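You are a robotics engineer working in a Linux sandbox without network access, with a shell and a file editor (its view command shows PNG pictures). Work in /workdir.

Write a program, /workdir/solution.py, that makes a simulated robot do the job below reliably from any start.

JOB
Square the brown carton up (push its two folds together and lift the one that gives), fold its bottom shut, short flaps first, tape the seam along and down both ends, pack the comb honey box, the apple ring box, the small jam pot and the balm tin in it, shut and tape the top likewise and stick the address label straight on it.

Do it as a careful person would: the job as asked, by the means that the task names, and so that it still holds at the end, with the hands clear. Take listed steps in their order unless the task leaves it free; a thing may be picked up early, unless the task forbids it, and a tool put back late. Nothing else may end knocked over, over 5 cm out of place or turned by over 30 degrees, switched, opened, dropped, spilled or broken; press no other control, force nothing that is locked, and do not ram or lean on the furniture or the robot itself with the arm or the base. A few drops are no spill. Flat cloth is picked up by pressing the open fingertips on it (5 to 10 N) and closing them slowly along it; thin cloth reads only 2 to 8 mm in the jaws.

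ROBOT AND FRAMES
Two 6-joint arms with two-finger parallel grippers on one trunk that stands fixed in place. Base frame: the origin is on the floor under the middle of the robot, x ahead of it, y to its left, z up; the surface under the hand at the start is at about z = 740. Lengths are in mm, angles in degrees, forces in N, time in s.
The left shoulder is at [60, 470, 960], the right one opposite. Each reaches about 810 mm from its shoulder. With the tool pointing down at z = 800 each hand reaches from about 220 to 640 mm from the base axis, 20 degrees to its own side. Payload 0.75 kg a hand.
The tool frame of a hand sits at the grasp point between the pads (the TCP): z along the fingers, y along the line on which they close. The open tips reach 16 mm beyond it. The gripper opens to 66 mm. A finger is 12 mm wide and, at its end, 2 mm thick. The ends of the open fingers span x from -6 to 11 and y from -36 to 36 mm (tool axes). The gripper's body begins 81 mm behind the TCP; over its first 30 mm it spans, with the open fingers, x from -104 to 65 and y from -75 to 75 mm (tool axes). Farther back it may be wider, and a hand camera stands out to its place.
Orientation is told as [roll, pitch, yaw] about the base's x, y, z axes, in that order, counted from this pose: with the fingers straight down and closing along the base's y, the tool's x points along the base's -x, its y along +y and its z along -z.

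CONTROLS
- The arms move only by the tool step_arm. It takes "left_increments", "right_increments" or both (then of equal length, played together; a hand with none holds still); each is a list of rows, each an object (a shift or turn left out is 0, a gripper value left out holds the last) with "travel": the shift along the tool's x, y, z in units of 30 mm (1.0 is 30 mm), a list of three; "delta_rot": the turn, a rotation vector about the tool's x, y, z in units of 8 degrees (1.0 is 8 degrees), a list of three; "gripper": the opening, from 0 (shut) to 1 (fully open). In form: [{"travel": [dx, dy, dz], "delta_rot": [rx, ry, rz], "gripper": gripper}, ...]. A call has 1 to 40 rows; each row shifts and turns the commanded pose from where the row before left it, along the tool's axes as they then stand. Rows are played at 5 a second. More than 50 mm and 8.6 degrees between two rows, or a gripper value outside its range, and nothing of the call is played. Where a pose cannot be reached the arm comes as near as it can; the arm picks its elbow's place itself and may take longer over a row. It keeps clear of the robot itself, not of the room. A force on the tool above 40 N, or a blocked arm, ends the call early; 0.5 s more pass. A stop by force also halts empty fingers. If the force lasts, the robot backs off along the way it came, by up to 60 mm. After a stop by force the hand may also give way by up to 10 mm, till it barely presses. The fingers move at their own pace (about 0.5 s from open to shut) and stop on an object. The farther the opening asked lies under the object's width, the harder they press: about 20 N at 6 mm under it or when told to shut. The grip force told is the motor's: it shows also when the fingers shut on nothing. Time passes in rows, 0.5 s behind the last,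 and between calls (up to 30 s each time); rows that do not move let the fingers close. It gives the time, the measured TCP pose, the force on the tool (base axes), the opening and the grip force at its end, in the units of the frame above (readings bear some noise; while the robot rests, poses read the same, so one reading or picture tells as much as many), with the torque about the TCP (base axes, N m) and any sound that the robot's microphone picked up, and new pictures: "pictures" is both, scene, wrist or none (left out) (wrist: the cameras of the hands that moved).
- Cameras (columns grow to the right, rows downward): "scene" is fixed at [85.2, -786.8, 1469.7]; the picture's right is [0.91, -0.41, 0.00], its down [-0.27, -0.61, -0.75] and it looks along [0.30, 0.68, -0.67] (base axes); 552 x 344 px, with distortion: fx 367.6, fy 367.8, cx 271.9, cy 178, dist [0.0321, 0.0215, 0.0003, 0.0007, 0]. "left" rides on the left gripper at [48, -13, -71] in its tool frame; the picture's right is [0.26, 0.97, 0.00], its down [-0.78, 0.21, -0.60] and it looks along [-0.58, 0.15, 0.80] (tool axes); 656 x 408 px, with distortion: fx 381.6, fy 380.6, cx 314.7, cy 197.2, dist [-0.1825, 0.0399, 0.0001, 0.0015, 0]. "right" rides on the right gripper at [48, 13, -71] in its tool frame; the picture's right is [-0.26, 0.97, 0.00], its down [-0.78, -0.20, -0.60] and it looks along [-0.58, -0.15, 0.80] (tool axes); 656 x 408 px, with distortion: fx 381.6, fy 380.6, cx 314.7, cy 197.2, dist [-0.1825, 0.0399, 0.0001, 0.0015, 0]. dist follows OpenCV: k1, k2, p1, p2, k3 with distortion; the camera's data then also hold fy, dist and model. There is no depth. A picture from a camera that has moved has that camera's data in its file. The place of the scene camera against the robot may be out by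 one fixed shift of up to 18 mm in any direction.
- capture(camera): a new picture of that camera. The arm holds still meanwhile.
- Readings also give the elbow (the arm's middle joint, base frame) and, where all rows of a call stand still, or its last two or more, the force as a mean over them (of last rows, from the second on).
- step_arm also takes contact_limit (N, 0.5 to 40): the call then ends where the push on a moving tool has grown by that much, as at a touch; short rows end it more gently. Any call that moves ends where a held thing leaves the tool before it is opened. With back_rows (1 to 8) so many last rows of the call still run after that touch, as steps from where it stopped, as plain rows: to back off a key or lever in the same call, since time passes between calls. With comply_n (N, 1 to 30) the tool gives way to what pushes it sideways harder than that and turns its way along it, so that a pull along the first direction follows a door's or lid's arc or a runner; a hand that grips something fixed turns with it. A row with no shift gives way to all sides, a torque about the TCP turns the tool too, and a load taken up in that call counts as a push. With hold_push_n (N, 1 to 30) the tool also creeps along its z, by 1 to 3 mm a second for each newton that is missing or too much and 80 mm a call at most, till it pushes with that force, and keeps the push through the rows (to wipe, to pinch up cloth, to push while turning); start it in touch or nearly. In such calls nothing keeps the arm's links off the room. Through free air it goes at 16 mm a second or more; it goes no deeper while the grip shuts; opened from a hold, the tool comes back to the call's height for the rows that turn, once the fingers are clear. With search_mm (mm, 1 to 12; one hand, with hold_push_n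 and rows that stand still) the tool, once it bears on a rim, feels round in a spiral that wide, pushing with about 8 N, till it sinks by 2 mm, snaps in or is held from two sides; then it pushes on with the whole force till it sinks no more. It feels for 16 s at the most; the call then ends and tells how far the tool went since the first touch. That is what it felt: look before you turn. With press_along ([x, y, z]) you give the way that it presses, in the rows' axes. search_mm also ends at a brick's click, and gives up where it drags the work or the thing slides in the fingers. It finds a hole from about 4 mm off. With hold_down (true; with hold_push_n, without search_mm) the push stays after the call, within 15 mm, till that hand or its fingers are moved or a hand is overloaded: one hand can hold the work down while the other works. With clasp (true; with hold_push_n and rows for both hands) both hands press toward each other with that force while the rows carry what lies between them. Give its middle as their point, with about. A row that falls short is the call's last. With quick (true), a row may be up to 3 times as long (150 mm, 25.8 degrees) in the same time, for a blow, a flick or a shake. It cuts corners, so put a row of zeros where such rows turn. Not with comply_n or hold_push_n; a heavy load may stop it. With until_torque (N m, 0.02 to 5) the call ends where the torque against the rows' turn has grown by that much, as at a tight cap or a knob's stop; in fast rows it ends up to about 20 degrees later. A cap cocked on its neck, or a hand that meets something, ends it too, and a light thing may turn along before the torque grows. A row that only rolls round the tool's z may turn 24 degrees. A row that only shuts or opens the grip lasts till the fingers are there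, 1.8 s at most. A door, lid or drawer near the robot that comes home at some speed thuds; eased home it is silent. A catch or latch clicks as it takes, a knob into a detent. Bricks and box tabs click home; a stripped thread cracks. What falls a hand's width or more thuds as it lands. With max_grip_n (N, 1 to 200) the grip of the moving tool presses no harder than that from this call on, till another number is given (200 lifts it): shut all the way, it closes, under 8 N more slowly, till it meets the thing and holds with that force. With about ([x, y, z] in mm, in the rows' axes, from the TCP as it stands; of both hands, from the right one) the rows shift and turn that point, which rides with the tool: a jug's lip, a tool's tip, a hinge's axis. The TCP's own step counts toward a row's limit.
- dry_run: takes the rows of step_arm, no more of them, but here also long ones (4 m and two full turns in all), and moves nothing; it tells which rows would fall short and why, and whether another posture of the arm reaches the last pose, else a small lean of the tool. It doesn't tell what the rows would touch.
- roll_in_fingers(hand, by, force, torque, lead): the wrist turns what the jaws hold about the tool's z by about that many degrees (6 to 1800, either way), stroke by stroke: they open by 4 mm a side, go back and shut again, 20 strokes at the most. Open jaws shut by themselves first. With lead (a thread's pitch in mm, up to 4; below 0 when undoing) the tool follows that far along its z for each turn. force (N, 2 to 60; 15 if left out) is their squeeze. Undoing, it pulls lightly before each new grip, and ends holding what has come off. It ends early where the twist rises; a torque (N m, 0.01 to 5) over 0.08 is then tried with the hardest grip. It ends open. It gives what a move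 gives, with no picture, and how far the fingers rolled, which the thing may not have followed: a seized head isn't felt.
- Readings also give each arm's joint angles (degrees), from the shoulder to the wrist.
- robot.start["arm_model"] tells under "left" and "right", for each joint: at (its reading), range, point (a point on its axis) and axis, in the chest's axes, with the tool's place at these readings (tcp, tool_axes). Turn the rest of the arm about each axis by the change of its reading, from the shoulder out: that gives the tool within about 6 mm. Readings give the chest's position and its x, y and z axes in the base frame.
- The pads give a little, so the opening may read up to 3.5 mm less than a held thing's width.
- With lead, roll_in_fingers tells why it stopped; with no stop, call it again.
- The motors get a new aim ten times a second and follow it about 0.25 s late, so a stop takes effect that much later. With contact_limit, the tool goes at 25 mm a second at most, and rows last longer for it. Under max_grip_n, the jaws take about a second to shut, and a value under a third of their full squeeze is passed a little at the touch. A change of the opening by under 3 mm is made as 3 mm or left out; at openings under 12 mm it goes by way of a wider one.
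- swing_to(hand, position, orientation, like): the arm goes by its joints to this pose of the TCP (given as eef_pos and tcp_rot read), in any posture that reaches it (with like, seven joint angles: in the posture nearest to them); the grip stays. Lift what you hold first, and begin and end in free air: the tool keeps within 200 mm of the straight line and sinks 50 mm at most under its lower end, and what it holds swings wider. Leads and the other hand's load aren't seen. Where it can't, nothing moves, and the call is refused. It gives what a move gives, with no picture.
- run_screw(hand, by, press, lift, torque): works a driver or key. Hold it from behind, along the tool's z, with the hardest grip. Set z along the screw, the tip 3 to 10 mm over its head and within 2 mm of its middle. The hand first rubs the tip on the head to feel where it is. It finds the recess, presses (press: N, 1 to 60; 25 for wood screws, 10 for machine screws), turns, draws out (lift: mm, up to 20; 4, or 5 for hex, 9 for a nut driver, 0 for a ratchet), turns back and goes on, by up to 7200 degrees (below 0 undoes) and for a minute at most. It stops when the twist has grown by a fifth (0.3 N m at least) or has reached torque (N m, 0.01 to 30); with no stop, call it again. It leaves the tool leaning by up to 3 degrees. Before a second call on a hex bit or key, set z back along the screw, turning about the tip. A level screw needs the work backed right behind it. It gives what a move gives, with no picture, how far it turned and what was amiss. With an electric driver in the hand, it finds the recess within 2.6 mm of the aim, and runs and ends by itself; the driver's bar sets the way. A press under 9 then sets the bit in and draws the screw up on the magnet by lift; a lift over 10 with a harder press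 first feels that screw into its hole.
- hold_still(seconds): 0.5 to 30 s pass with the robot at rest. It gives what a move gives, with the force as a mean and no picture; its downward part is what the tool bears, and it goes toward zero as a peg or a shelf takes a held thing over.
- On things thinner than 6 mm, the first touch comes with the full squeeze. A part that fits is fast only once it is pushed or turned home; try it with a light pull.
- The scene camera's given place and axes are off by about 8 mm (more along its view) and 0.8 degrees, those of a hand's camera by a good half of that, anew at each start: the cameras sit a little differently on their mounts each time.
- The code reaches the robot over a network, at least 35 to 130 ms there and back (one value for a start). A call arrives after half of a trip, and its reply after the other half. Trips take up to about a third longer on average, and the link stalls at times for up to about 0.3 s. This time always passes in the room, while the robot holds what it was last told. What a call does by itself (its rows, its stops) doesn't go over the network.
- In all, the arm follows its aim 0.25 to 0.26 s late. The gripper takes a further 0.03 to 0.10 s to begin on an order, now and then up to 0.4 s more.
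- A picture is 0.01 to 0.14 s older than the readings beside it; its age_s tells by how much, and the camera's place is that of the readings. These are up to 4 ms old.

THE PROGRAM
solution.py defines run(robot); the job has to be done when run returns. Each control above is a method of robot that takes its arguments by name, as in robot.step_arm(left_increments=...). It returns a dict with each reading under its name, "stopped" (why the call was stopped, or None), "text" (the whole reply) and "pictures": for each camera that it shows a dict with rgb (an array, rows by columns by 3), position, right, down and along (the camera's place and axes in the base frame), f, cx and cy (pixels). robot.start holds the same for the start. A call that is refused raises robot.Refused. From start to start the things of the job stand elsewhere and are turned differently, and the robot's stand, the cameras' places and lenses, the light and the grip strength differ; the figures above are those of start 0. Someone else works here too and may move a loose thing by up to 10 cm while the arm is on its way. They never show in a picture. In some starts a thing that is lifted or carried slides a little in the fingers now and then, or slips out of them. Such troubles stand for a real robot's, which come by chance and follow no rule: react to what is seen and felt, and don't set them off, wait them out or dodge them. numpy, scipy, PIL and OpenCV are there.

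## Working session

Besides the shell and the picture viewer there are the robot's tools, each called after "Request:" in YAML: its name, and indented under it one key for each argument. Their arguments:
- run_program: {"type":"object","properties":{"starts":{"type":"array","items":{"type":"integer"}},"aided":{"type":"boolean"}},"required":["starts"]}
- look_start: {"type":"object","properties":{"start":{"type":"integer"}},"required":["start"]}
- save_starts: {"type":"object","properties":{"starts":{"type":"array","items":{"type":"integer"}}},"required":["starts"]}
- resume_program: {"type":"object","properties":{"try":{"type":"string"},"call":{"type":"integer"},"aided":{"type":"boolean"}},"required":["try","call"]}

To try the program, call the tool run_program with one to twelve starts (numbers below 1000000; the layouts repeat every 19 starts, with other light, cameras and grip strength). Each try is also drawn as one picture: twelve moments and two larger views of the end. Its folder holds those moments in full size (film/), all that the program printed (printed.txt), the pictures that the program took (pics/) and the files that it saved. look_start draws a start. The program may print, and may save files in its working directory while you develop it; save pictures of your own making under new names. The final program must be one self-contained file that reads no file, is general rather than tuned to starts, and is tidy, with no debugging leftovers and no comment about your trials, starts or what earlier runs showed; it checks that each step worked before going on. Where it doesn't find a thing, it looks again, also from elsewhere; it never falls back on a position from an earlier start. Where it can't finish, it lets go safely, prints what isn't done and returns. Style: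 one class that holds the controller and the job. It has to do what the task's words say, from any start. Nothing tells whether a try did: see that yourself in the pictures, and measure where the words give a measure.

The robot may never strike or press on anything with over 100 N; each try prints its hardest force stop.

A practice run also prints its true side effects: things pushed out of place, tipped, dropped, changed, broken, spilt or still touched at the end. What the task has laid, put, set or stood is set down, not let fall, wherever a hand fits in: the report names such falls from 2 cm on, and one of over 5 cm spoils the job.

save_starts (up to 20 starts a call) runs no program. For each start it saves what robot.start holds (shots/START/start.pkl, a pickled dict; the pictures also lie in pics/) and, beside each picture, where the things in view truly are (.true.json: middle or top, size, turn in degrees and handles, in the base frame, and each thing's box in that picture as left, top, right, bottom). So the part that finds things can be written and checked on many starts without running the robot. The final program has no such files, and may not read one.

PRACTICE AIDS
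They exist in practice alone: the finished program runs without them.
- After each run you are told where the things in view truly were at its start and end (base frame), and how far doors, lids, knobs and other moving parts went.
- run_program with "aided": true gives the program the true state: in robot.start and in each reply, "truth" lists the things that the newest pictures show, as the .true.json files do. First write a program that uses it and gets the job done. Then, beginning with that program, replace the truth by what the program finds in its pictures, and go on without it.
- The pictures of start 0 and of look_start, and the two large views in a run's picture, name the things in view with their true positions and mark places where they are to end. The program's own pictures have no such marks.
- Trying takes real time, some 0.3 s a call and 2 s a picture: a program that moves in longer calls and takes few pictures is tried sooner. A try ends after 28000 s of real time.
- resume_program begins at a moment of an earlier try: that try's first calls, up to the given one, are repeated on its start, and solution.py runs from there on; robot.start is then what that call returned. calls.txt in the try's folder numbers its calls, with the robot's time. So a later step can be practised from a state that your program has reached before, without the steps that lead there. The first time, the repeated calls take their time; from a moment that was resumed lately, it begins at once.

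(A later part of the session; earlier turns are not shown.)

```bash
cd /workdir; cat src/i_tape.py src/m_job.py src/z_tail.py
```

```text
    # ---------------------------------------------------------------- taping

    def gun_grasp(self, place, up, opening, axes=GUN_GRIP[1]):
        """The pose that takes the lying gun by its handle; by default so slanted that the gun's weight rests the handle on the hand."""
        return vec(*place[:2], TABLE + 29 + up) + turn(Z, place[2]) @ GUN_GRIP[0], turn(Z, place[2]) @ axes, opening

    def gun_room(self, place):
        """How well a place suits the gun between the seams: clear of the carton's work place, and easy to take it from."""
        own = self.things.pop('tape gun')
        corners = np.column_stack([np.vstack(self.solids('tape gun', place)), np.zeros(24)])
        room = min(self.leeway(right=[self.gun_grasp(place, up, 50) for up in (110, 50, -5)]), self.gap(corners, self.obstacles()) - 10,
                   (-560 - place[1]) / 2, self.on_table(place) - 70)
        self.things['tape gun'] = own
        return room

    def grip_gun(self, axes):
        """True if the right hand has closed on the gun's handle."""
        self.travel('right', *self.gun_grasp(self.places['tape gun'], 90, 50, axes))
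        if not self.still_there('tape gun', 'right'):
            return False
        place = self.places['tape gun']
        self.move(right=self.gun_grasp(place, 50, 50, axes), rest=1)
        self.settle('right')
        self.move(right=self.gun_grasp(place, 0, 50, axes), speed=60)
        self.grip('right', 0)
        if not 17 < self.opening('right') < 28:
            self.release_gun(place, axes)
            return False
        self.gun_home = place if self.gun_home is None else self.gun_home
        return True

    def release_gun(self, place, axes):
        self.move(right=self.gun_grasp(place, 0, 30, axes), speed=10)
        self.grip('right', 50)
        self.move(right=self.gun_grasp(place, 90, 50, axes), speed=80)
        self.note('tape gun', place)

    def slide_gun(self, place):
        """Slide the gun over the table to a place. True once it lies there."""
        if np.abs(self.places['tape gun'] - place).max() > 12 and self.grip_gun(TOOL_DOWN):
            self.move(right=self.gun_grasp(place, 1, 0, TOOL_DOWN), speed=45, spin=10, rest=1)
            self.release_gun(place, TOOL_DOWN)
            self.search('tape gun')
        return np.abs(self.places['tape gun'] - place).max() <= 12

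    def gun_place(self):
        """A near place that suits the gun and, while the carton is flat, is out of the way of the hand that opens it."""
        hand = np.array([(*(self.carton.middle + out * self.carton.axes[:, 0] + up * Z), 30) for out, up in ((235, 30), (285, 70), (335, 85))])

        def rating(place):
            in_the_way = np.clip(12 - self.gap(hand, self.boxes(self.solids('tape gun', place))), 0, 30) / 3 * (self.carton.square < 10)
            room = self.gun_room(place)
            return min(room, 16, 5 * room - 24) - in_the_way - np.linalg.norm(place - self.places['tape gun']) / 50

        return max((vec(*place) for place in itertools.product(range(380, 481, 25), range(-610, -686, -25), (5, 15))), key=rating)

    def lay_gun_ready(self):
        """True once the gun lies where it suits."""
        if self.gun_room(self.places['tape gun']) < 7:
            self.slide_gun(self.gun_place())
        return self.gun_room(self.places['tape gun']) > 3

    def take_gun(self):
        """True if the right hand has lifted the gun."""
        self.search('tape gun')
        if self.gun_room(self.places['tape gun']) < 1:
            self.lay_gun_ready()
        if not self.grip_gun(GUN_GRIP[1]):
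            return False
        self.things.pop('tape gun')
        self.in_hand = GUN_GRIP
        self.load['right'] = [(*(vec(*ball[:3]) - GUN_GRIP[0]) @ GUN_GRIP[1], ball[3]) for ball in GUN_BALLS]
        self.move(right=self.gun_grasp(self.places['tape gun'], 110, 0), speed=80)
        return self.keeps('right', 'tape gun')

    def roller(self, along, up, lean, across=0):
        """The pose that holds the gun upright over the seam, with its handle leaning to the left and its roller at this spot."""
        axes = turn(Y, -lean) @ frame(-Y, x=-Z)
        return self.deck(vec(along, across, up) + axes @ (self.in_hand[0] - ROLLER), axes @ self.in_hand[1], 0)

    def tape_on_anything(self, shot):
        warm = self.tones(shot).warm
        return warm > .37, warm < .33, 200 * warm

    def fit_gun(self, shots):
        """How the hand holds the gun, going by the outline of its tape; None if that isn't seen."""
        position, axes = self.pose('right')

        def grip(numbers):
            return self.in_hand[0] + numbers[:3], turn(numbers[3:], 1) @ self.in_hand[1]

        def build(numbers):
            return [position + (solid - grip(numbers)[0]) @ grip(numbers)[1] @ axes.T for solid in GUN_TAPE]

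        numbers, agree, in_view = self.fit(shots, build, np.zeros(6), (5, 3, 5, 1.5, 3, 1.5), self.tape_on_anything, (36, 24, 14, 8, 5, 3), 5.)
        return grip(numbers) if agree > max(20, .3 * in_view) else None

    def aim_gun(self):
        """Hold the gun over the seam, and see both how the carton stands and how the gun hangs. True if that has worked."""
        if not self.in_hand and not self.take_gun():
            return False
        self.travel('right', *self.roller(60, 100, 15), rest=2)
        if not self.keeps('right', 'tape gun'):
            return False
        shots = []
        for elevation in (34, 20, 50):
            shots += self.view('left', self.deck(vec(40, 0, 80), Z)[0], self.carton_yaw() + 180, elevation, 380) + self.look('scene')
            grip = self.recognise(shots, .45, [self.with_flaps(*flaps) for flaps in (SPRUNG, SHUT)]) and self.fit_gun(shots)
            if grip:
                self.in_hand = grip
                return True
        self.put_gun_down()
        self.locate(*HANDS)
        return False

    def put_gun_down(self):
        place = self.places['tape gun']
        self.park('left')
        self.travel('right', *self.gun_grasp(place, 90, 0))
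        if self.keeps('right', 'tape gun'):
            self.move(right=self.gun_grasp(place, 25, 0), rest=1)
            self.settle('right')
            self.move(right=self.gun_grasp(place, -5, 0), speed=30)
            self.in_hand, self.load['right'] = None, []
            self.release_gun(place, GUN_GRIP[1])

    def hold_seam(self, skew):
        """Press both long flaps shut with the left hand, a finger on each."""
        def at(press):
            return self.deck(*tip(vec(-80, 0, 2 - press), pointing(skew, 30), 50, (8, 0, 17)))

        self.travel('left', *at(-80))
        self.move(at(-55))
        self.move(at(32), speed=45)
        self.note_carton(self.with_flaps(*SHUT))

    def roll(self, *spots, **options):
        """Take the roller through spots. Gives what is heard: a rip for each stretch of tape that runs off, a snap where it parts."""
        self.sounds = []
        self.move(right=[self.roller(*spot) for spot in spots], **options)
        return self.sounds

    def start_tape(self, lean):
        """Roll the tape up the right wall and along the seam as far as the left hand. True if it is heard to run off.

        A weak grip lets the gun give way, so the roller is pressed deeper till the tape takes.
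        """
        self.travel('right', *self.roller(165, 45, lean + 12))
        self.roll((152, -31, lean), rest=1)
        self.settle('right')
        for give in (0, 8, 16):
            if 'rip' in self.roll((110 - give, -31, lean), (112 - give, -6, lean), (110 - give, -33, lean), speed=30):
                break
        self.roll((113 - give, -6, lean), speed=30)
        heard = self.roll((140, -2, lean + 1), (138, 18, lean + 4), (124, 26, lean + 5), (110, 22, lean + 5),
                          (110, 2, lean + 3, PRESS_SWAY), (0, 2, 15, PRESS_SWAY), speed=40)
        self.shift('left', 60 * Z)
        if self.rehearsal or len(heard) > 1 and 'snap' not in heard:
            return True
        self.roll((10, 60, 15), (60, 150, 15), speed=60)
        self.shift('left', 60 * Z)
        self.note_carton(self.with_flaps(*SPRUNG))
        return False

    def holds(self):
        """The roomiest poses in which the left hand can press on the far long flap while the gun goes by.

        The jaws stay about level, since a fingertip that lies on its side digs into the card.
        """
        poses = [self.deck(*tip(vec(along, 68, 2), pointing(heading, pitch, flip + roll), 0, (3 + 5 * cos(flip), 0, 17))) for along in (-70, -45, -20, 5)
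                 for heading in range(-70, 1, 10) for pitch in (20, 28, 36, 45) for flip in (0, 180) for roll in (0, -25, 25)]
        guns = [self.roller(*spot) for spot in ((-60, 2, 18), (-112, 4, 28), (-142, 18, 40), (-148, -34, 47))]
        return sorted(poses, key=lambda pose: -self.leeway([(pose[0] + up * Z, *pose[1:]) for up in (35, -24)], guns, ['carton']))[:10]

    def end_tape(self, hold, lean):
        """With the left hand pressing the carton down, roll on and down the left wall, where the blade parts the tape."""
        self.travel('left', hold[0] + 35 * Z, *hold[1:])
        self.shift('left', -66 * Z, speed=40)
        self.roll((-60, 2, 18, PRESS_SWAY), (-123, 4, 29, PRESS_SWAY), (-130, 22, 35), (-144, 18, 41), (-150, -3, lean), speed=40)
        self.roll((-128, -3, lean), (-113, 6, lean), speed=30)
        for spot in ((-113, -19), (-113, -31), (-108, 0), (-108, -31)):
            if self.roll((*spot, lean), speed=30)[-1:] == ['snap']:
                break
        self.roll((-148, -28, lean), (-148, -5, 42), (-142, 30, 32), (-110, 110, 15), speed=60)
        self.roll((80, 130, 15))
        self.shift('left', 80 * Z - 25 * hold[1][:, 2], speed=50)

    def tape_signs(self, shots):
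        """How much more orange, or in glare more pink, than the card beside it each stretch of the tape looks at best; nan if unseen."""
        stretches = [(vec(along, 0, 2), Z) for along in range(-110, 111, 20)]
        stretches += [(vec(124 * side, 0, up), side * X) for side in (-1, 1) for up in (-10, -27)]
        signs = np.full(len(stretches), np.nan)
        for shot, (index, (spot, normal)) in itertools.product(shots, enumerate(stretches)):
            points = np.array([[self.deck(spot + side * across * Y, normal)[0] for across in (7, 10, 13, 36, 39, 42)] for side in (-1, 1)])
            pixels = self.project(shot, points)
            if unit(shot.eye - points[0, 0]) @ self.deck(spot, normal)[1] > .4 and self.sample(shot.seen, pixels).min() > .99:
                tone = self.tones(shot, pixels)
                signs[index] = np.fmax(signs[index], max(hue[:, :3].mean() - hue[:, 3:].mean() for hue in (tone.warm, -4 * tone.green)))
        return signs

    def run_tape(self):
        """True if the gun has laid its tape from end to end."""
        self.insist(self.aim_gun)
        self.perform(self.hold_seam, LEFT_SKEWS)
        if not self.perform(self.start_tape, (12, 16, 8, 4)):
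            return False
        self.perform(self.end_tape, self.holds(), (47, 44, 50))
        self.put_gun_down()
        return True

    def bare_stretches(self):
        """Look at the seam and at both end walls. Gives, for each stretch that should be taped, whether it is seen to be bare."""
        shots = self.locate(*HANDS, or_else=[self.with_flaps(*SPRUNG)])
        for hand, side in zip(HANDS, (-1, 1)):
            shots += self.view(hand, self.deck(vec(124 * side, 0, -20), Z)[0], self.carton_yaw() + 90 - 90 * side, 25, 300)
        return (self.tape_signs(shots) < .035) | (self.carton.flaps[0].min() < 75)

    def close_end(self):
        """Shut the upper end of the standing carton and tape it."""
        self.insist(self.fold_flaps)
        bare = True
        for _ in range(3):
            self.insist(self.run_tape)
            bare = bare & self.bare_stretches()
            if not bare.any():
                return
            if self.carton_yaw() > WORK_YAW + 6:
                self.turn_carton_to(WORK_YAW)
        if bare[:-4].any():
            raise RuntimeError('the tape does not stick')
        print('The tape may not reach down both ends.')

    # ---------------------------------------------------------------- the job

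    @staticmethod
    def insist(step, *arguments):
        """Repeat a step till it has worked."""
        if not any(step(*arguments) for _ in range(4)):
            raise RuntimeError(step.__name__.replace('_', ' ') + ' keeps failing')

    def find_things(self):
        """True once the cameras are placed and all things are found."""
        for hand in HANDS:
            self.anchor(hand)
        shots = self.survey()
        flat = self.calibrate(shots)
        if flat is not None:
            self.note_carton(self.lying(*flat, 2))
            self.table = self.find_table(shots)
            for name in reversed(PATTERNS):
                self.search(name, shots)
        return flat is not None

    def square_carton(self):
        self.insist(self.find_things)
        self.insist(self.lay_gun_ready)
        self.insist(self.open_up)
        self.insist(self.set_upright)

    def shut_and_tape_bottom(self):
        self.close_end()

    def turn_carton_over(self):
        self.insist(self.lay_down)
        self.locate(*HANDS)
        self.insist(self.set_upright)

    def shut_and_tape_top(self):
        self.close_end()

    def put_gun_back(self):
        self.insist(self.slide_gun, self.gun_home)

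    def label_carton(self):
        self.insist(self.stick_label)

    def let_go(self):
        """Set down what the hands hold and take them away from everything."""
        for hand in HANDS:
            held = next((name for name in self.places if name not in self.things), None) if self.load[hand] else None
            try:
                if held in GOODS:
                    self.set_down(hand, held, self.places[held], self.style)
                elif held:
                    self.put_gun_down()
                self.grip(hand, OPEN, max_grip_n=200)
                self.park(hand)
            except (RuntimeError, self.robot.Refused) as trouble:
                print(f'The {hand} hand stays where it is: {trouble}')

    def run(self):
        steps = [self.square_carton, self.shut_and_tape_bottom, self.turn_carton_over, self.pack_goods,
                 self.shut_and_tape_top, self.put_gun_back, self.label_carton]
        try:
            while steps:
                steps[0]()
                steps.pop(0)
        except (RuntimeError, self.robot.Refused) as trouble:
            print(f'Stopped: {trouble}. Not done:', ', '.join(step.__name__.replace('_', ' ') for step in steps))
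        self.let_go()


def run(robot):
    CartonJob(robot).run()
```

```bash
cd /workdir; cat src/k_pack.py src/e_room.py
```

```text
    # ---------------------------------------------------------------- packing

    @staticmethod
    def good_grasp(name, place, style, up=0, opening=OPEN):
        """The pose that grips a good across its width. The style is the hand's turn, its tilt about the jaws and its shift along the good."""
        height, (swing, tilt, slide) = GOODS[name][2], style
        axes = turn(Z, place[2] + swing) @ frame(-Z, x=X)
        middle = vec(*place[:2], TABLE + max(9, height - 22) + 17 * cos(tilt) + 5 * abs(sin(tilt)) + up)
        return middle + slide * axes[:, 0], axes @ turn(Y, tilt), opening

    def grasp_room(self, hand, name, place, style):
        """How much room a hand has to take a good from a place or to set it there."""
        own = self.things.pop(name)
        room = self.leeway(**{hand: [self.good_grasp(name, place, style, up) for up in (80, 45, 20, 0)]})
        self.things[name] = own
        return room

    @staticmethod
    def grasp_styles(name):
        boxy = GOODS[name][0] > GOODS[name][1]
        return [(swing, tilt, slide) for swing in range(0, 360, 180 if boxy else 15) for tilt in (0, 12, -12, 24, -24, 36, -36)
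                for slide in ((-3, -18, 12, -32, 26) if boxy else (0,))]

    def stowing_grasp(self, name, place):
        """The right hand's roomiest upright grip on a good, the only kind that fits into the carton: room and style."""
        boxy = GOODS[name][0] > GOODS[name][1]
        return max((min(15, self.grasp_room('right', name, place, style)) - abs(wrap(place[2] + style[0] - 40)) / 200, style)
                   for style in ((swing, 0, -12 * boxy) for swing in range(0, 360, 180 if boxy else 30)))

    def good_gap(self, name, place):
        """How far a good at this place would be from the other things."""
        half = (GOODS[name][0] - GOODS[name][1]) / 2
        balls = [(*vec(*place[:2], TABLE + 15) + side * half * turn(Z, place[2])[:, 0], 34 if half else 28) for side in (-1, 1)]
        return self.gap(np.array(balls), self.obstacles(name))

    def free_places(self, name, xs, ys):
        """Places on the table for a good, each with its distance from the other things."""
        places = [(x, y, yaw) for x in xs for y in ys for yaw in range(0, 180, 20 if GOODS[name][0] > GOODS[name][1] else 180)]
        return [(gap, place) for gap, place in ((self.good_gap(name, place), place) for place in places) if gap > 6 and self.on_table(place) > 30]

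    def rated_grasps(self, name, place):
        """The grips on a good, best first: room, hand and style."""
        return sorted(((min(10, self.grasp_room(hand, name, place, style)) - abs(style[1]) / 30 - abs(style[2] + 3) / 8, hand, style)
                       for hand in HANDS for style in self.grasp_styles(name)), reverse=True)

    def plan_carry(self, name, places):
        """The roomiest way to carry a good to one of the rated places: room, hand, place and style."""
        best = -np.inf, None, None, None
        for pick_room, hand, style in self.rated_grasps(name, self.places[name])[:8]:
            for rating, (x, y, yaw) in sorted(places, reverse=True)[:20]:
                for spin in range(0, 360, 180 if GOODS[name][0] > GOODS[name][1] else 45):
                    if min(pick_room, rating) > best[0]:
                        room = min(pick_room, rating, self.grasp_room(hand, name, (x, y, yaw + spin), style))
                        best = max(best, (room, hand, (x, y, yaw + spin), style), key=lambda plan: plan[0])
        return best

    def plan_relay(self, name):
        """How to bring a good to where the right hand can grip it upright."""
        return self.plan_carry(name, [(min(gap, self.stowing_grasp(name, place)[0]), place)
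                                      for gap, place in self.free_places(name, range(295, 420, 20), range(-45, 70, 15))])

    def plan_aside(self, name):
        """How to put a good out of the way."""
        return self.plan_carry(name, [(gap / 4, place) for gap, place in self.free_places(name, range(310, 500, 30), range(150, 400, 30))])

    def pick(self, hand, name, style):
        """True if the hand has the good."""
        self.travel(hand, *self.good_grasp(name, self.places[name], style, 80))
        if not self.still_there(name, hand):
            return False
        self.move(**{hand: self.good_grasp(name, self.places[name], style, 35)}, rest=1)
        self.settle(hand, tolerance=1)
        if not self.still_there(name, hand):
            return False
        self.move(**{hand: self.good_grasp(name, self.places[name], style)}, speed=50)
        self.grip(hand, 0, max_grip_n=9)
        if not self.has(hand, name):
            self.grip(hand, OPEN, max_grip_n=200)
            self.shift(hand, 80 * Z, speed=90)
            return False
        (position, axes), self.style = self.goal_pose(hand), style
        middle, along = self.things.pop(name)[0].mean(axis=0), turn(Z, self.places[name][2])[:, 0] * (GOODS[name][0] - GOODS[name][1]) / 2
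        self.load[hand] = [(*(middle + side * along - position) @ axes, 32) for side in (-1, 1)]
        self.shift(hand, 80 * Z, speed=90)
        return self.keeps(hand, name)

    def has(self, hand, name):
        return abs(self.opening(hand) + 1.5 - GOODS[name][1]) < 5

    def keeps(self, hand, name):
        """False if a thing has slipped out of the hand. It is then looked for where it may have fallen."""
        if self.opening(hand) > 15:
            return True
        self.load[hand], self.in_hand = [], None
        self.grip(hand, OPEN, max_grip_n=200)
        self.search(name)
        return False

    def set_down(self, hand, name, place, style):
        self.travel(hand, *self.good_grasp(name, place, style, 80, 0))
        if not self.keeps(hand, name):
            return
        self.move(**{hand: self.good_grasp(name, place, style, 20, 0)})
        self.move(**{hand: self.good_grasp(name, place, style, -2, 0)}, speed=35, rest=1)
        self.grip(hand, OPEN, max_grip_n=200)
        self.load[hand] = []
        self.note(name, place)
        self.shift(hand, 80 * Z, speed=90)

    def carry(self, name, plan):
        room, hand, place, style = plan
        if room < -2:
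            raise RuntimeError(f'there is no room to move the {name}')
        self.park(HANDS[hand == 'left'])
        if self.pick(hand, name, style):
            self.set_down(hand, name, place, style)

    def drag_good(self, name):
        """Slide a good that no hand can grip to a roomier place, with the finger ends pressed on its top."""
        start = self.places[name]
        least = min(3, self.good_gap(name, start) - 1)
        ends = [start + turn(Z, heading) @ X * far for heading in range(0, 360, 30) for far in (35, 60, 90)]
        ends = [end for end in ends if end[0] > min(start[0], 290) and all(self.good_gap(name, place) > least for place in np.linspace(start, end, 6))]
        end = max(ends, key=lambda end: self.rated_grasps(name, end)[0][0] - np.linalg.norm(end - start) / 40, default=start)
        if ends and self.drag(name, vec(*start[:2], TABLE + GOODS[name][2]), end - start):
            self.note(name, end)

    def relay(self, name):
        """Bring a good within the right hand's reach, after putting aside the goods that are in the way."""
        plan = self.plan_relay(name)
        if plan[0] < 1:
            self.drag_good(name)
            plan = self.plan_relay(name)
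        for other in [other for other in GOODS if other in self.places and other != name]:
            if plan[0] < 3:
                solids = self.things.pop(other)
                better = self.plan_relay(name)
                self.things[other] = solids
                if better[0] > plan[0] + 1:
                    self.carry(other, self.plan_aside(other))
                    plan = self.plan_relay(name)
        self.carry(name, plan)

    def stow(self, name, end, lean):
        """Lower the held good at one end of the carton, leaning so that it comes to lie by a long wall. False if it is lost on the way."""
        _, width, height = GOODS[name]
        axes, side = turn(X, lean) @ frame(-Z, x=end * X), np.sign(lean)
        floor = -96 + width / 2 * sin(abs(lean)) + (max(9, height - 22) + 17) * cos(lean)

        def at(aside, up, opening=None):
            return self.deck(vec(42 * end, 83 * sin(lean) + side * aside, up), axes, opening)

        self.travel('right', *at(8, 150))
        if not self.keeps('right', name):
            return False
        self.move(right=at(8, 75), rest=1)
        self.settle('right')
        self.move(right=[at(8, 28), at(-5, 14), at(-5, -20), at(3, floor + 12)], speed=50)
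        self.move(right=at(5, floor - 1), speed=25, rest=1)
        self.grip('right', min(OPEN, width + 12), max_grip_n=200)
        self.load['right'] = []
        self.move(right=[at(-6, floor + 25), at(-3, 14), at(5, 28), at(5, 130)], speed=60)
        del self.places[name]
        return True

    def pack_good(self, name, end, lean):
        """True once the good is in the carton."""
        if self.stowing_grasp(name, self.places[name])[0] < 3:
            self.relay(name)
        self.park('left')
        room, style = self.stowing_grasp(name, self.places[name])
        return room > -2 and self.pick('right', name, style) and self.stow(name, end, lean)

    def pack_goods(self):
        for name, end, lean in zip(GOODS, (-1, 1, -1, 1), (25, 25, -15, -15)):
            self.insist(self.pack_good, name, end, lean)
        self.locate(*HANDS)

    # ---------------------------------------------------------------- keeping clear of things

    def arm_balls(self, hand, q, opening):
        """Balls (x, y, z, radius) that cover an arm: its fingers (the first eight), the rest of it, and its load."""
        position, axes = forward(hand, q)
        balls = [(3, side * (opening / 2 + out), z, radius) for side in (-1, 1)
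                 for out, z, radius in ((2, 11, 7), (5, -8, 12), (11, -32, 19), (12, -60, 22))]
        balls = np.array(balls + GRIPPER_BALLS + self.load[hand], float)
        balls[:, :3] = position + balls[:, :3] @ axes.T
        forearm = np.linspace(position - 200 * axes[:, 2], elbow(hand, q), 6)[1:]
        return np.vstack([balls[:16], np.column_stack([forearm, np.full(5, 40.)]), balls[16:]])

    @staticmethod
    def boxes(solids):
        """Middles, axes and half sizes of boxes that are given by their corners."""
        solids = np.array(solids).reshape(-1, 8, 3)
        edges = (solids[:, [4, 2, 1]] - solids[:, :1]).transpose(0, 2, 1)
        sizes = np.linalg.norm(edges, axis=1)
        return solids.mean(axis=1), edges / sizes[:, None], sizes / 2

    @staticmethod
    def gap(balls, boxes):
        """The least distance between balls and boxes."""
        middles, axes, halves = boxes
        over = np.abs((balls[None, :, :3] - middles[:, None]) @ axes) - halves[:, None]
        return (np.linalg.norm(np.maximum(over, 0), axis=2) + np.minimum(over.max(axis=2), 0) - balls[:, 3]).min(initial=np.inf)

    def obstacles(self, *leave_out):
        return self.boxes([solid for name, solids in self.things.items() if name not in leave_out for solid in solids])

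    def clearance(self, name):
        """How far a thing is from the others."""
        own, others = self.things[name], [solid for other, solids in self.things.items() if other != name for solid in solids]
        return min(self.gap(np.pad(np.vstack(a), ((0, 0), (0, 1))), self.boxes(b)) for a, b in ((own, others), (others, own)))

    def room(self, q, balls, obstacles, other=None):
        """The least room, in mm or degrees, to the joints' ends, the robot's stand, the table, things and the other arm."""
        least = min(joint_margin(q) - 3, q[2] - 22, q[4] - 10, self.gap(balls, self.stand) - 38, self.gap(balls, obstacles),
                    (balls[8:21, 2] - balls[8:21, 3]).min() - TABLE - 5)
        if other is not None:
            apart = np.linalg.norm(balls[:, None, :3] - other[None, :, :3], axis=2) - balls[:, 3:] - other[:, 3]
            least = min(least, apart[:21, :21].min() - 20, apart.min() - 10)
        return least

    def leeway(self, left=None, right=None, touch=()):
        """The least room along poses (position, axes[, opening]). The fingers and their load may touch the named things."""
        ways = {hand: way if isinstance(way, list) else [way] for hand, way in zip(HANDS, (left, right)) if way is not None}
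        others, touched = self.obstacles(*touch), self.obstacles(*(set(self.things) - set(touch)))
        least, before = np.inf, {}
        for index in range(max(map(len, ways.values()))):
            other = None
            for hand, way in ways.items():
                position, axes, opening = (*way[min(index, len(way) - 1)], None)[:3]
                q = inverse(hand, position, axes)
                if q is None or np.abs(q - before.get(hand, q)).max() > 100:
                    return -1000. + index
                balls = self.arm_balls(hand, q, self.opening(hand) if opening is None else opening)
                least = min(least, self.room(q, balls, others, other), self.gap(balls[8:21], touched))
                before[hand], other = q, balls
        return least

    def rehearse_rows(self, tracks):
        """Follow rows in thought alone, and note the least room that each arm has on them."""
        obstacles, least = self.obstacles(*self.rehearsal.touch), dict.fromkeys(tracks, np.inf)
        for step in list(zip(*tracks.values()))[::-2][::-1]:
            for hand, (q, opening) in zip(tracks, step):
                self.goal[hand] = q
                self.reading[hand + '_grip_width'] = self.opening(hand) if opening is None else opening
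            joints = {hand: self.goal[hand] + self.offset[hand] for hand in HANDS}
            balls = {hand: self.arm_balls(hand, joints[hand], self.opening(hand)) for hand in HANDS}
            for hand in tracks:
                least[hand] = min(least[hand], self.room(joints[hand], balls[hand], obstacles, balls[HANDS[hand == 'left']]))
        self.rehearsal.rooms += least.values()
        return True

    def rehearse(self, action, style, touch):
        """Go through an action on a copy of the job that moves nothing. Gives how cramped it is and its least room."""
        twin = copy.copy(self)
        twin.goal, twin.things, twin.places, twin.load, twin.reading = map(dict, (self.goal, self.things, self.places, self.load, self.reading))
        twin.rehearsal = SimpleNamespace(touch=touch, rooms=[])
        try:
            getattr(twin, action.__name__)(*style)
        except RuntimeError:
            return 1e9 - len(twin.rehearsal.rooms), -np.inf
        return np.exp(-np.maximum(twin.rehearsal.rooms, -40) / 3).sum(), min(twin.rehearsal.rooms)

    def best_style(self, action, *choices, touch=('carton',)):
        """The values that leave an action the most room, one from each list of choices; earlier ones are preferred."""
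        known = {}

        def cost(picks):
            if picks not in known:
                known[picks] = self.rehearse(action, [row[pick] for row, pick in zip(choices, picks)], touch)
            return known[picks][0] + .02 * sum(picks)

        picks = (0,) * len(choices)
        for index in list(range(len(choices))) * 3:
            picks = min((picks[:index] + (pick,) + picks[index + 1:] for pick in range(len(choices[index]))), key=cost)
        return known[picks][1], [row[pick] for row, pick in zip(choices, picks)]

    def perform(self, action, *choices, **options):
        """Do an action in the style that leaves it the most room."""
        room, style = self.best_style(action, *choices, **options)
        if room < -8:
            raise RuntimeError('there is no room to ' + action.__name__.replace('_', ' '))
        return action(*style)

    def travel(self, hand, position, axes, opening=None, **options):
        """Take an arm through free air to a pose, by the shortest of many ways that keeps clear of everything."""
        start, goal = self.goal[hand] + self.offset[hand], inverse(hand, position, axes)
        if joint_margin(goal) < 0:
            raise RuntimeError(f'the {hand} arm cannot reach {position.round()}')
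        if self.rehearsal:
            return self.play({hand: [(goal - self.offset[hand], opening)]})
        width = max(self.opening(hand), opening or 0)
        partner = HANDS[hand == 'left']
        other = self.arm_balls(partner, self.goal[partner] + self.offset[partner], self.opening(partner))
        obstacles, legs = self.obstacles(), {}

        def room(q):
            balls = self.arm_balls(hand, q, width)
            return min(self.room(q, balls, obstacles, other), (balls[:, 2] - balls[:, 3]).min() - TABLE)

        def leg(a, b):
            key = a.tobytes(), b.tobytes()
            if key not in legs:
                steps = np.linspace(a, b, int(np.abs((b - a) * JOINT_WEIGHT).max() / 2.5) + 3)
                legs[key] = min(room(q) - min(12, ends + 1.5 * min(np.abs(q - start).max(), np.abs(q - goal).max())) for q in steps)
            return legs[key]

        def detours(q):
            place, turned = forward(hand, q)
            home = unit((shoulder(hand) - place) * (1, 1, 0))
            shifts = [Z * 50, Z * 120, Z * 190, -60 * turned[:, 2], Z * 90 - 70 * turned[:, 2], Z * 70 + home * 90, Z * 150 + home * 130]
            return [[]] + [[q] for q in (inverse(hand, place + shift, turned) for shift in shifts) if joint_margin(q) > 3]

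        ends = min(room(start), room(goal)) - 2
        ways = [[start, *first, *middle, *last, goal] for first in detours(start) for last in detours(goal)
                for middle in ([], [vec(*REST[hand])], [np.r_[REST[hand][:3], (start + goal)[3:] / 2]])]
        ways.sort(key=lambda way: np.abs(np.diff(way, axis=0) * JOINT_WEIGHT).sum() + 5 * len(way))
        for shortfall in (0, -6):
            for way in ways:
                if all(leg(a, b) >= shortfall for a, b in zip(way, way[1:])):
                    return self.move_joints(**{hand: way[1:]}, opening=opening, speed=130 if self.load[hand] else 220, **options)
        raise RuntimeError(f'the {hand} arm finds no free way to {position.round()}')

    def drag(self, name, spot, shift, spin=0):
        """Slide a thing over the table with the finger ends pressed on a spot of its top. False if no hand has room to."""
        def way(swing, tilt):
            return [tip(spot + share * shift + up * Z, turn(Z, swing + share * spin) @ frame(-Z, x=X) @ turn(Y, tilt), 30 if spin else 16)
                    for share, up in ((0, 70), (0, 25), (0, 9), (0, -3), (1, -3), (1, 70))]

        own = self.things.pop(name)
        room, hand, poses = max(((min(15, self.leeway(**{hand: way(swing, tilt)})) - abs(tilt) / 3, hand, way(swing, tilt))
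                                 for hand in HANDS[::-1] for swing in range(0, 360, 20) for tilt in (0, 9, -9)), key=lambda option: option[0])
        self.things[name] = own
        if room > 0:
            self.park(HANDS[hand == 'left'])
            self.travel(hand, *poses[0])
            self.move(**{hand: poses[1]}, rest=1)
            self.settle(hand)
            self.move(**{hand: poses[2]}, speed=30, rest=1)
            higher = (self.feel_down(hand)[0] - spot[2]) * Z
            self.move(**{hand: [(position + higher, axes) for position, axes, _ in poses[3:5]]}, speed=35, spin=10, rest=1)
            self.move(**{hand: poses[5]})
        return room > 0

    def park(self, *hands):
        for hand in hands:
            if np.abs(self.goal[hand] + self.offset[hand] - REST[hand]).max() > 3:
                self.travel(hand, *forward(hand, REST[hand]))
```

```bash
cd /workdir; for d in runs/070_start*; do echo "-- $d"; grep -h "^  tape\|^  label\|STOP\|may not\|Stopped\|not there\|stowed" $d/out.txt | cut -c1-150; done
```

```text
-- runs/070_start42
  tape 31 32 32 32 32 32 32 32 32 31 31 32 32 31 23 22
  #226 stowed comb honey box True [-56 30 48] tilt 0
  #260 stowed apple ring box True [54 27 50] tilt 0
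  #298 stowed small jam pot True [-40 25 -34] tilt 0
  #336 stowed balm tin True [42 32 -34] tilt 0
  tape 32 32 32 33 33 33 33 32 33 32 32 35 28 27 23 21
  label [0.9 -1 ] true [-1 -53 45] -0.5755089698433835 0
-- runs/070_start52
  tape 31 32 32 32 32 32 32 32 32 31 31 31 0 0 24 20
  tape 31 32 31 32 32 32 33 33 32 31 31 31 0 30 24 20
  tape 31 31 31 32 32 32 32 32 31 31 31 32 0 29 24 20
The tape may not reach down both ends.
  #311 stowed comb honey box True [-54 30 55] tilt 0
  #346 stowed apple ring box True [54 27 55] tilt 0
  #382 stowed small jam pot True [-41 25 -32] tilt 0
  #419 stowed balm tin True [45 32 -30] tilt 0
  tape 31 31 31 32 32 32 32 32 32 32 32 34 29 28 23 23
  label [0.9 -2 ] true [-3 -53 45] -0.9428364447106361 0
-- runs/070_start59
  tape 28 29 30 31 31 32 32 32 31 31 31 31 27 26 22 20
  #249 stowed comb honey box True [-54 30 50] tilt 0
  #283 stowed apple ring box False [-150 34 -90] tilt 0
-- runs/070_start60
  tape 29 30 31 31 31 31 31 30 30 30 30 - 32 32 13 14
  #197 not there: comb honey box
#219 644s L[248 -32 789] e[0 0 0] F[-2 3 -1] g66 STOP ched as far as the arm can: row 1 (row 1: the arm can't take that pose from this posture; short 
  #225 not there: comb honey box
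  #244 stowed comb honey box True [-50 31 48] tilt 0
  #263 stowed apple ring box True [58 27 51] tilt 0
  #299 stowed small jam pot True [-42 25 -34] tilt 0
  #333 stowed balm tin True [40 32 -34] tilt 0
  tape 28 29 30 31 31 31 31 31 31 31 31 35 28 27 19 18
  #424 not there: label feeder
  #429 not there: label feeder
  label [0.9 -2 ] true [-2 -53 46] -1.5712420142614576 0
-- runs/070_start68
  tape 6 32 32 33 33 32 33 32 32 31 32 32 30 30 23 24
  #227 stowed comb honey box True [-55 30 48] tilt 0
  #261 stowed apple ring box True [56 27 52] tilt 0
  #295 stowed small jam pot True [-44 26 -34] tilt 0
  #332 stowed balm tin True [44 32 -31] tilt 0
  tape 32 32 32 34 33 33 33 33 32 33 32 35 30 29 22 19
  label [0.9 -1 ] true [-3 -53 45] -0.072658559263175 0
-- runs/070_start69
  tape 27 28 29 30 30 30 30 30 30 30 30 30 25 25 25 23
  #234 stowed comb honey box True [-55 30 51] tilt 0
  #268 stowed apple ring box True [58 27 53] tilt 0
  #304 stowed small jam pot True [-42 26 -31] tilt 0
  #340 stowed balm tin True [43 33 -28] tilt 0
  tape 28 29 29 31 30 30 31 31 31 31 30 32 22 22 22 19
  label [0.9 -1 ] true [-1 -53 42] -1.696040844803889 0
-- runs/070_start71
  tape 28 30 30 31 31 31 32 31 31 30 30 33 28 28 22 22
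  #221 stowed comb honey box True [-53 30 54] tilt 0
  #254 stowed apple ring box True [58 27 55] tilt 0
  #290 stowed small jam pot True [-43 25 -33] tilt 0
  #322 stowed balm tin True [46 32 -29] tilt 0
  tape 29 30 31 32 31 32 32 31 32 32 31 34 23 23 23 21
  label [1 -1] true [-4 -53 43] -0.12917803565892427 0
-- runs/070_start72
  tape 26 28 30 30 31 31 32 31 31 31 31 32 33 31 23 22
  #238 not there: comb honey box
  #255 stowed comb honey box True [-52 30 47] tilt 0
  #289 stowed apple ring box True [61 27 49] tilt 0
  #322 stowed small jam pot True [-39 25 -36] tilt 0
  #353 stowed balm tin True [45 33 -34] tilt 0
  tape 28 29 30 31 31 31 32 32 32 32 31 35 28 28 21 21
  #439 not there: label feeder
  label [0.9 -1 ] true [-3 -53 47] -1.8904110861856367 0
-- runs/070_start73
  tape 30 31 32 31 31 32 32 32 32 31 31 31 30 30 26 25
  #222 not there: comb honey box
  #238 stowed comb honey box True [-56 30 49] tilt 0
  #274 stowed apple ring box True [56 28 55] tilt 0
  #306 stowed small jam pot True [-42 25 -36] tilt 0
  #341 stowed balm tin True [45 33 -34] tilt 0
  tape 30 30 31 32 31 31 31 31 31 31 31 33 28 28 19 17
  label [0.9 -1 ] true [-5 -53 43] -1.3762786660913946 0
-- runs/070_start74
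  tape 1 30 31 31 32 32 32 32 31 31 31 34 0 30 26 24
  tape 30 30 31 32 32 32 32 32 31 31 31 35 1 30 26 25
  tape 30 30 31 31 31 32 32 32 31 31 31 34 31 32 27 25
  #295 stowed comb honey box True [-58 30 52] tilt 0
  #330 stowed apple ring box True [55 27 54] tilt 0
  #368 stowed small jam pot True [-45 26 -31] tilt 0
  #404 stowed balm tin True [40 32 -31] tilt 0
#463 1274s L[410 -93 869] e[0 0 0] F[-2 2 2] g0 STOP stopped in row 8 (left hand): the force on the tool passed its limit at 42 N (the readings are fr
  tape 31 31 32 32 32 32 32 32 32 32 32 35 2 -0 23 23
  tape 30 30 31 32 32 32 32 32 32 32 32 35 2 28 22 23
  tape 31 31 32 32 32 32 32 32 32 32 32 35 2 29 22 21
The tape may not reach down both ends.
  #602 not there: tape gun
  label [0.9 -1 ] true [-4 -53 40] -0.6164186657109383 0
```

```bash
cd /workdir; ls runs/070_start74 | head -100 | tr '\n' ' '; echo; ls runs/070_start52 | tr '\n' ' '; cat dev/mont.py; cat dev/mon.py
```

```text
c000_left.png c000_right.png c000_scene.png c003_left.png c003_right.png c004_left.png c004_right.png c004_scene.png c005_left.png c005_right.png c006_left.png c006_right.png c007_left.png c007_right.png c008_left.png c008_right.png c009_left.png c009_right.png c010_left.png c010_right.png c010_scene.png c011_left.png c011_right.png c012_left.png c012_right.png c013_left.png c013_right.png c014_left.png c014_right.png c029_left.png c030_right.png c031_scene.png c034_left.png c034_right.png c034_scene.png c054_left.png c055_right.png c056_scene.png c068_left.png c069_right.png c069_scene.png c071_left.png c072_right.png c072_scene.png c076_left.png c077_right.png c078_scene.png c084_left.png c085_right.png c086_scene.png c106_left.png c107_right.png c108_scene.png c109_right.png c111_right.png c116_right.png c116_scene.png c118_left.png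 c119_scene.png c138_right.png c138_scene.png c147_left.png c148_right.png c149_scene.png c150_left.png c151_right.png c152_right.png c154_right.png c161_right.png c161_scene.png c163_left.png c164_scene.png c184_right.png c184_scene.png c193_left.png c194_right.png c195_scene.png c196_left.png c197_right.png c198_right.png c200_right.png c208_right.png c208_scene.png c210_left.png c211_scene.png c230_right.png c230_scene.png c239_left.png c240_right.png c241_scene.png c242_left.png c243_right.png c246_left.png c247_right.png c248_scene.png c260_left.png c261_right.png c262_scene.png c270_left.png c271_right.png 
c000_left.png c000_right.png c000_scene.png c003_left.png c003_right.png c004_left.png c004_right.png c004_scene.png c005_left.png c005_right.png c006_left.png c006_right.png c007_left.png c007_right.png c008_left.png c008_right.png c009_left.png c009_right.png c010_left.png c010_right.png c010_scene.png c011_left.png c011_right.png c012_left.png c012_right.png c013_left.png c013_right.png c014_left.png c014_right.png c016_right.png c025_right.png c041_left.png c042_right.png c043_scene.png c046_left.png c046_right.png c046_scene.png c065_left.png c066_right.png c067_scene.png c079_left.png c080_right.png c080_scene.png c082_left.png c083_right.png c083_scene.png c086_left.png c087_right.png c088_scene.png c094_left.png c095_right.png c096_scene.png c119_left.png c120_right.png c121_scene.png c122_right.png c124_right.png c130_right.png c130_scene.png c133_left.png c134_scene.png c153_right.png c153_scene.png c162_left.png c163_right.png c164_scene.png c165_left.png c166_right.png c167_right.png c169_right.png c175_right.png c175_scene.png c177_left.png c178_scene.png c198_right.png c198_scene.png c208_left.png c209_right.png c210_scene.png c211_left.png c212_right.png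 c213_right.png c215_right.png c221_right.png c221_scene.png c223_left.png c224_scene.png c244_right.png c244_scene.png c253_left.png c254_right.png c255_scene.png c256_left.png c257_right.png c260_left.png c261_right.png c262_scene.png c274_left.png c275_right.png c276_scene.png c284_left.png c285_right.png c285_scene.png c288_left.png c289_right.png c290_scene.png c293_right.png c298_right.png c311_right.png c311_scene.png c314_left.png c317_left.png c328_right.png c333_right.png c346_right.png c346_scene.png c349_left.png c352_left.png c363_right.png c368_right.png c382_right.png c382_scene.png c385_left.png c390_left.png c401_right.png c406_right.png c419_right.png c419_scene.png c420_left.png c421_right.png c422_scene.png c428_left.png c429_right.png c430_scene.png c450_left.png c451_right.png c452_scene.png c453_right.png c455_right.png c462_right.png c462_scene.png c464_left.png c465_scene.png c487_right.png c487_scene.png c497_left.png c498_right.png c499_scene.png c500_left.png c501_right.png c503_right.png c512_right.png c514_left.png c517_left.png c517_scene.png c533_left.png c534_right.png c535_scene.png calls.txt film film.png log.pkl out.txt pics printed.txt solution.py import sys
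from PIL import Image, ImageDraw
def mont(files, out, cols=3, scale=1.0):
    ims=[Image.open(f).convert('RGB') for f in files]
    W=int(max(i.size[0] for i in ims)*scale); H=int(max(i.size[1] for i in ims)*scale)
    o=Image.new('RGB',(W*cols,H*((len(ims)+cols-1)//cols)))
    for j,(im,f) in enumerate(zip(ims,files)):
        im=im.resize((int(im.size[0]*scale),int(im.size[1]*scale)),Image.LANCZOS)
        ImageDraw.Draw(im).text((3,3),f.split('/')[-1],fill=(255,255,0))
        o.paste(im,((j%cols)*W,(j//cols)*H))
    o.save(out)
if __name__=='__main__':
    mont(sys.argv[4:], sys.argv[1], int(sys.argv[2]), float(sys.argv[3]))
def tape_signs(s, shots):
    r = np.ones(16) if fake() else CartonJob.tape_signs(s, shots); print('  tape', ' '.join('-' if np.isnan(x) else f'{100 * x:.0f}' for x in r)); return r
def label_on_carton(s, shots):
    r = (1, 0) if fake() else CartonJob.label_on_carton(s, shots); t = s.T.get('address label'); m, R = tcarton(s)[:2]
    print('  label', np.round(r, 2), 'true', t and ((s.true(t['centre']) - m) @ R).round(), t and wrap(t['yaw'] + s.gyaw - np.degrees(np.arctan2(R[1, 0], R[0, 0])), 90), t and t['tilt']); return r
def still_there(s, name, hand):
    if fake(): return True
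    r = CartonJob.still_there(s, name, hand)
    if not r: print(f'  #{s.robot.n} not there:', name)
    return r
def gun_in_hand(s):
    if fake(): return
    s.look('scene', 'right'); t = s.T['red tape gun']; p, R = s.pose('right'); G = R @ GUN_GRIP[1].T
    print('  gun in hand', (GUN_GRIP[0] + (s.true(t['centre']) - p) @ G).round(), (GUN_GRIP[0] + (s.true(t['handles'][0]) - p) @ G).round(), 'g', s.opening('right'), 'old' * (t['_n'] != s.robot.n))
def take_gun(s):
    r = CartonJob.take_gun(s)
    if r: gun_in_hand(s)
    return r
def put_gun_down(s): gun_in_hand(s); CartonJob.put_gun_down(s)
def deckof(s):
    m, R = tcarton(s)[:2]; u = R[:, 0]; return m + 51 * Z, np.column_stack([u, np.cross(Z, u), Z])
def truegun(s):
    from scipy.optimize import least_squares
    t = s.T['red tape gun']; c = s.true(t['centre']); h = s.true(t['handles'][0]); tp, tR = s.pose('right'); G0 = tR @ s.in_hand[1].T
    def f(r):
        G = turn(r, 1) @ G0
        return np.r_[c + G @ vec(-94, -17, 0) - h, 1.5 * (np.degrees(np.arccos(np.clip(G[2, 2], -1, 1))) - t['tilt']), .1 * r]
    return c, turn(least_squares(f, np.zeros(3)).x, 1) @ G0
def aim_gun(s):
    if fake(): s.fit_gun = lambda shots: GUN_GRIP
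    s.fits = []; r = CartonJob.aim_gun(s)
    if fake(): del s.fit_gun
    elif r and 'red tape gun' in s.T:
        c, G = truegun(s); o, D = deckof(s); p, R = s.pose('right'); o2, D2 = s.deck(0 * Z, np.eye(3))[:2]
        print(f'  #{s.robot.n} aim', (s.in_hand[0] - GUN_GRIP[0]).round(), turn_vector(s.in_hand[1] @ GUN_GRIP[1].T).round(), 'seen', ((p + R @ ((ROLLER - s.in_hand[0]) @ s.in_hand[1]) - o2) @ D2).round(), 'true', ((c + G @ ROLLER - o) @ D).round(), s.carton.flaps[0].round())
    else: print(f'  #{s.robot.n} aim', r, s.fits)
    return r
def stand_up(s):
    CartonJob.stand_up(s); print(f'  #{s.robot.n} stood g', s.opening('right'))
def roll(s, *spots, **k):
    if s.rehearsal: return CartonJob.roll(s, *spots, **k)
    r = CartonJob.roll(s, *spots, **k)
    if fake(): return ['rip'] * 3 + ['snap'] * (spots[-1][0] < -100)
    (p, R), (p0, R0) = s.pose('right'), s.goal_pose('right'); a = (ROLLER - s.in_hand[0]) @ s.in_hand[1]
    s.lags = getattr(s, 'lags', '') + ' ' + ','.join(f'{x:.0f}' for x in (p + R @ a - p0 - R0 @ a) @ s.deck(Z, np.eye(3))[1]) + ''.join(x[0] for x in r).replace('s', 'S')
    if spots[-1][1] >= 130: print('  lags', s.lags); s.lags = ''
    return r
def stow(s, name, *a):
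    r = CartonJob.stow(s, name, *a)
    if not fake(): s.look('scene', 'right'); t = s.T[name]; m, R = tcarton(s)[:2]; print(f'  #{s.robot.n} stowed', name, r, ((s.true(t['centre']) - m) @ R).round(), 'tilt', t['tilt'])
    return r
def drag(s, name, spot, shift, spin=0): r = CartonJob.drag(s, name, spot, shift, spin); print(f'  #{s.robot.n} drag', name, spot.round(), shift.round(), round(spin), r, 'from', s.carton.middle[:2].round(), round(s.carton_yaw())); return r
def carry(s, name, plan): print(f'  #{s.robot.n} carry', name, round(plan[0]), plan[1:]); return CartonJob.carry(s, name, plan)
def keeps(s, hand, name):
    if name == 'tape gun' and not fake() and s.T['red tape gun']['_n'] == s.robot.n and s.pose('right')[0][2] < 900:
        t = s.T['red tape gun']; p, R = s.pose('right'); G = R @ GUN_GRIP[1].T; print('  keeps', *[(GUN_GRIP[0] + (s.true(x) - p) @ G).round() for x in (t['centre'], t['handles'][0])])
    r = CartonJob.keeps(s, hand, name)
    if not r: print(f'  #{s.robot.n} LOST', name)
    return r
for f in (keeps, aim_gun, stand_up, tape_signs, label_on_carton, still_there, take_gun, put_gun_down, roll, stow, drag, carry): setattr(Dev, f.__name__, f)
def marked(*names):
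    for n in names:
        def f(s, *a, _n=n, _f=getattr(Dev, n), **k):
            r = _f(s, *a, **k)
            if not s.rehearsal: s.mark(next(_n + x for x in ('', '2', '3', '4', '5', '6', '7', '8', '9', 'x') if _n + x not in s.marks or x == 'x'))
            return r
        f.__name__ = n; setattr(Dev, n, f)
def setup(s, crutch=True):
    s.show = ''; s.quiet = True; s.crutch = crutch; marked('lay_gun_ready', 'open_up', 'set_upright', 'fold_flaps', 'aim_gun', 'run_tape', 'lay_down', 'pack_good', 'take_label')
if fake():
    def grip(s, h, o, **k):
        f = traceback.extract_stack()[-2].name
        return CartonJob.grip(s, h, {'grip_gun': 22, 'pick': 50}.get(f, o) if o == 0 else o, **k)
    Dev.grip = grip; Dev.has = Dev.keeps = lambda *a: True
    Dev.opening = lambda s, h: max(2.5, CartonJob.opening(s, h))
    Dev.feel_down = lambda s, *h: [TABLE] * len(h)
```

```bash
cd /workdir/dev; rm -f ../v/m.png; python3 mont.py ../v/m.png 3 0.8 ../runs/070_start74/c150_left.png ../runs/070_start74/c196_left.png ../runs/070_start74/c242_left.png ../runs/070_start52/c165_left.png ../runs/070_start52/c211_left.png ../runs/070_start52/c256_left.png; ls ../runs/070_start74 | grep "c48\|c54\|c59"
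```

```text
c485_left.png
c486_right.png
c487_scene.png
c488_left.png
c489_right.png
c543_left.png
c544_right.png
c545_scene.png
c546_left.png
c547_right.png
c548_right.png
c594_left.png
c595_right.png
c596_scene.png
c597_left.png
c598_right.png
```

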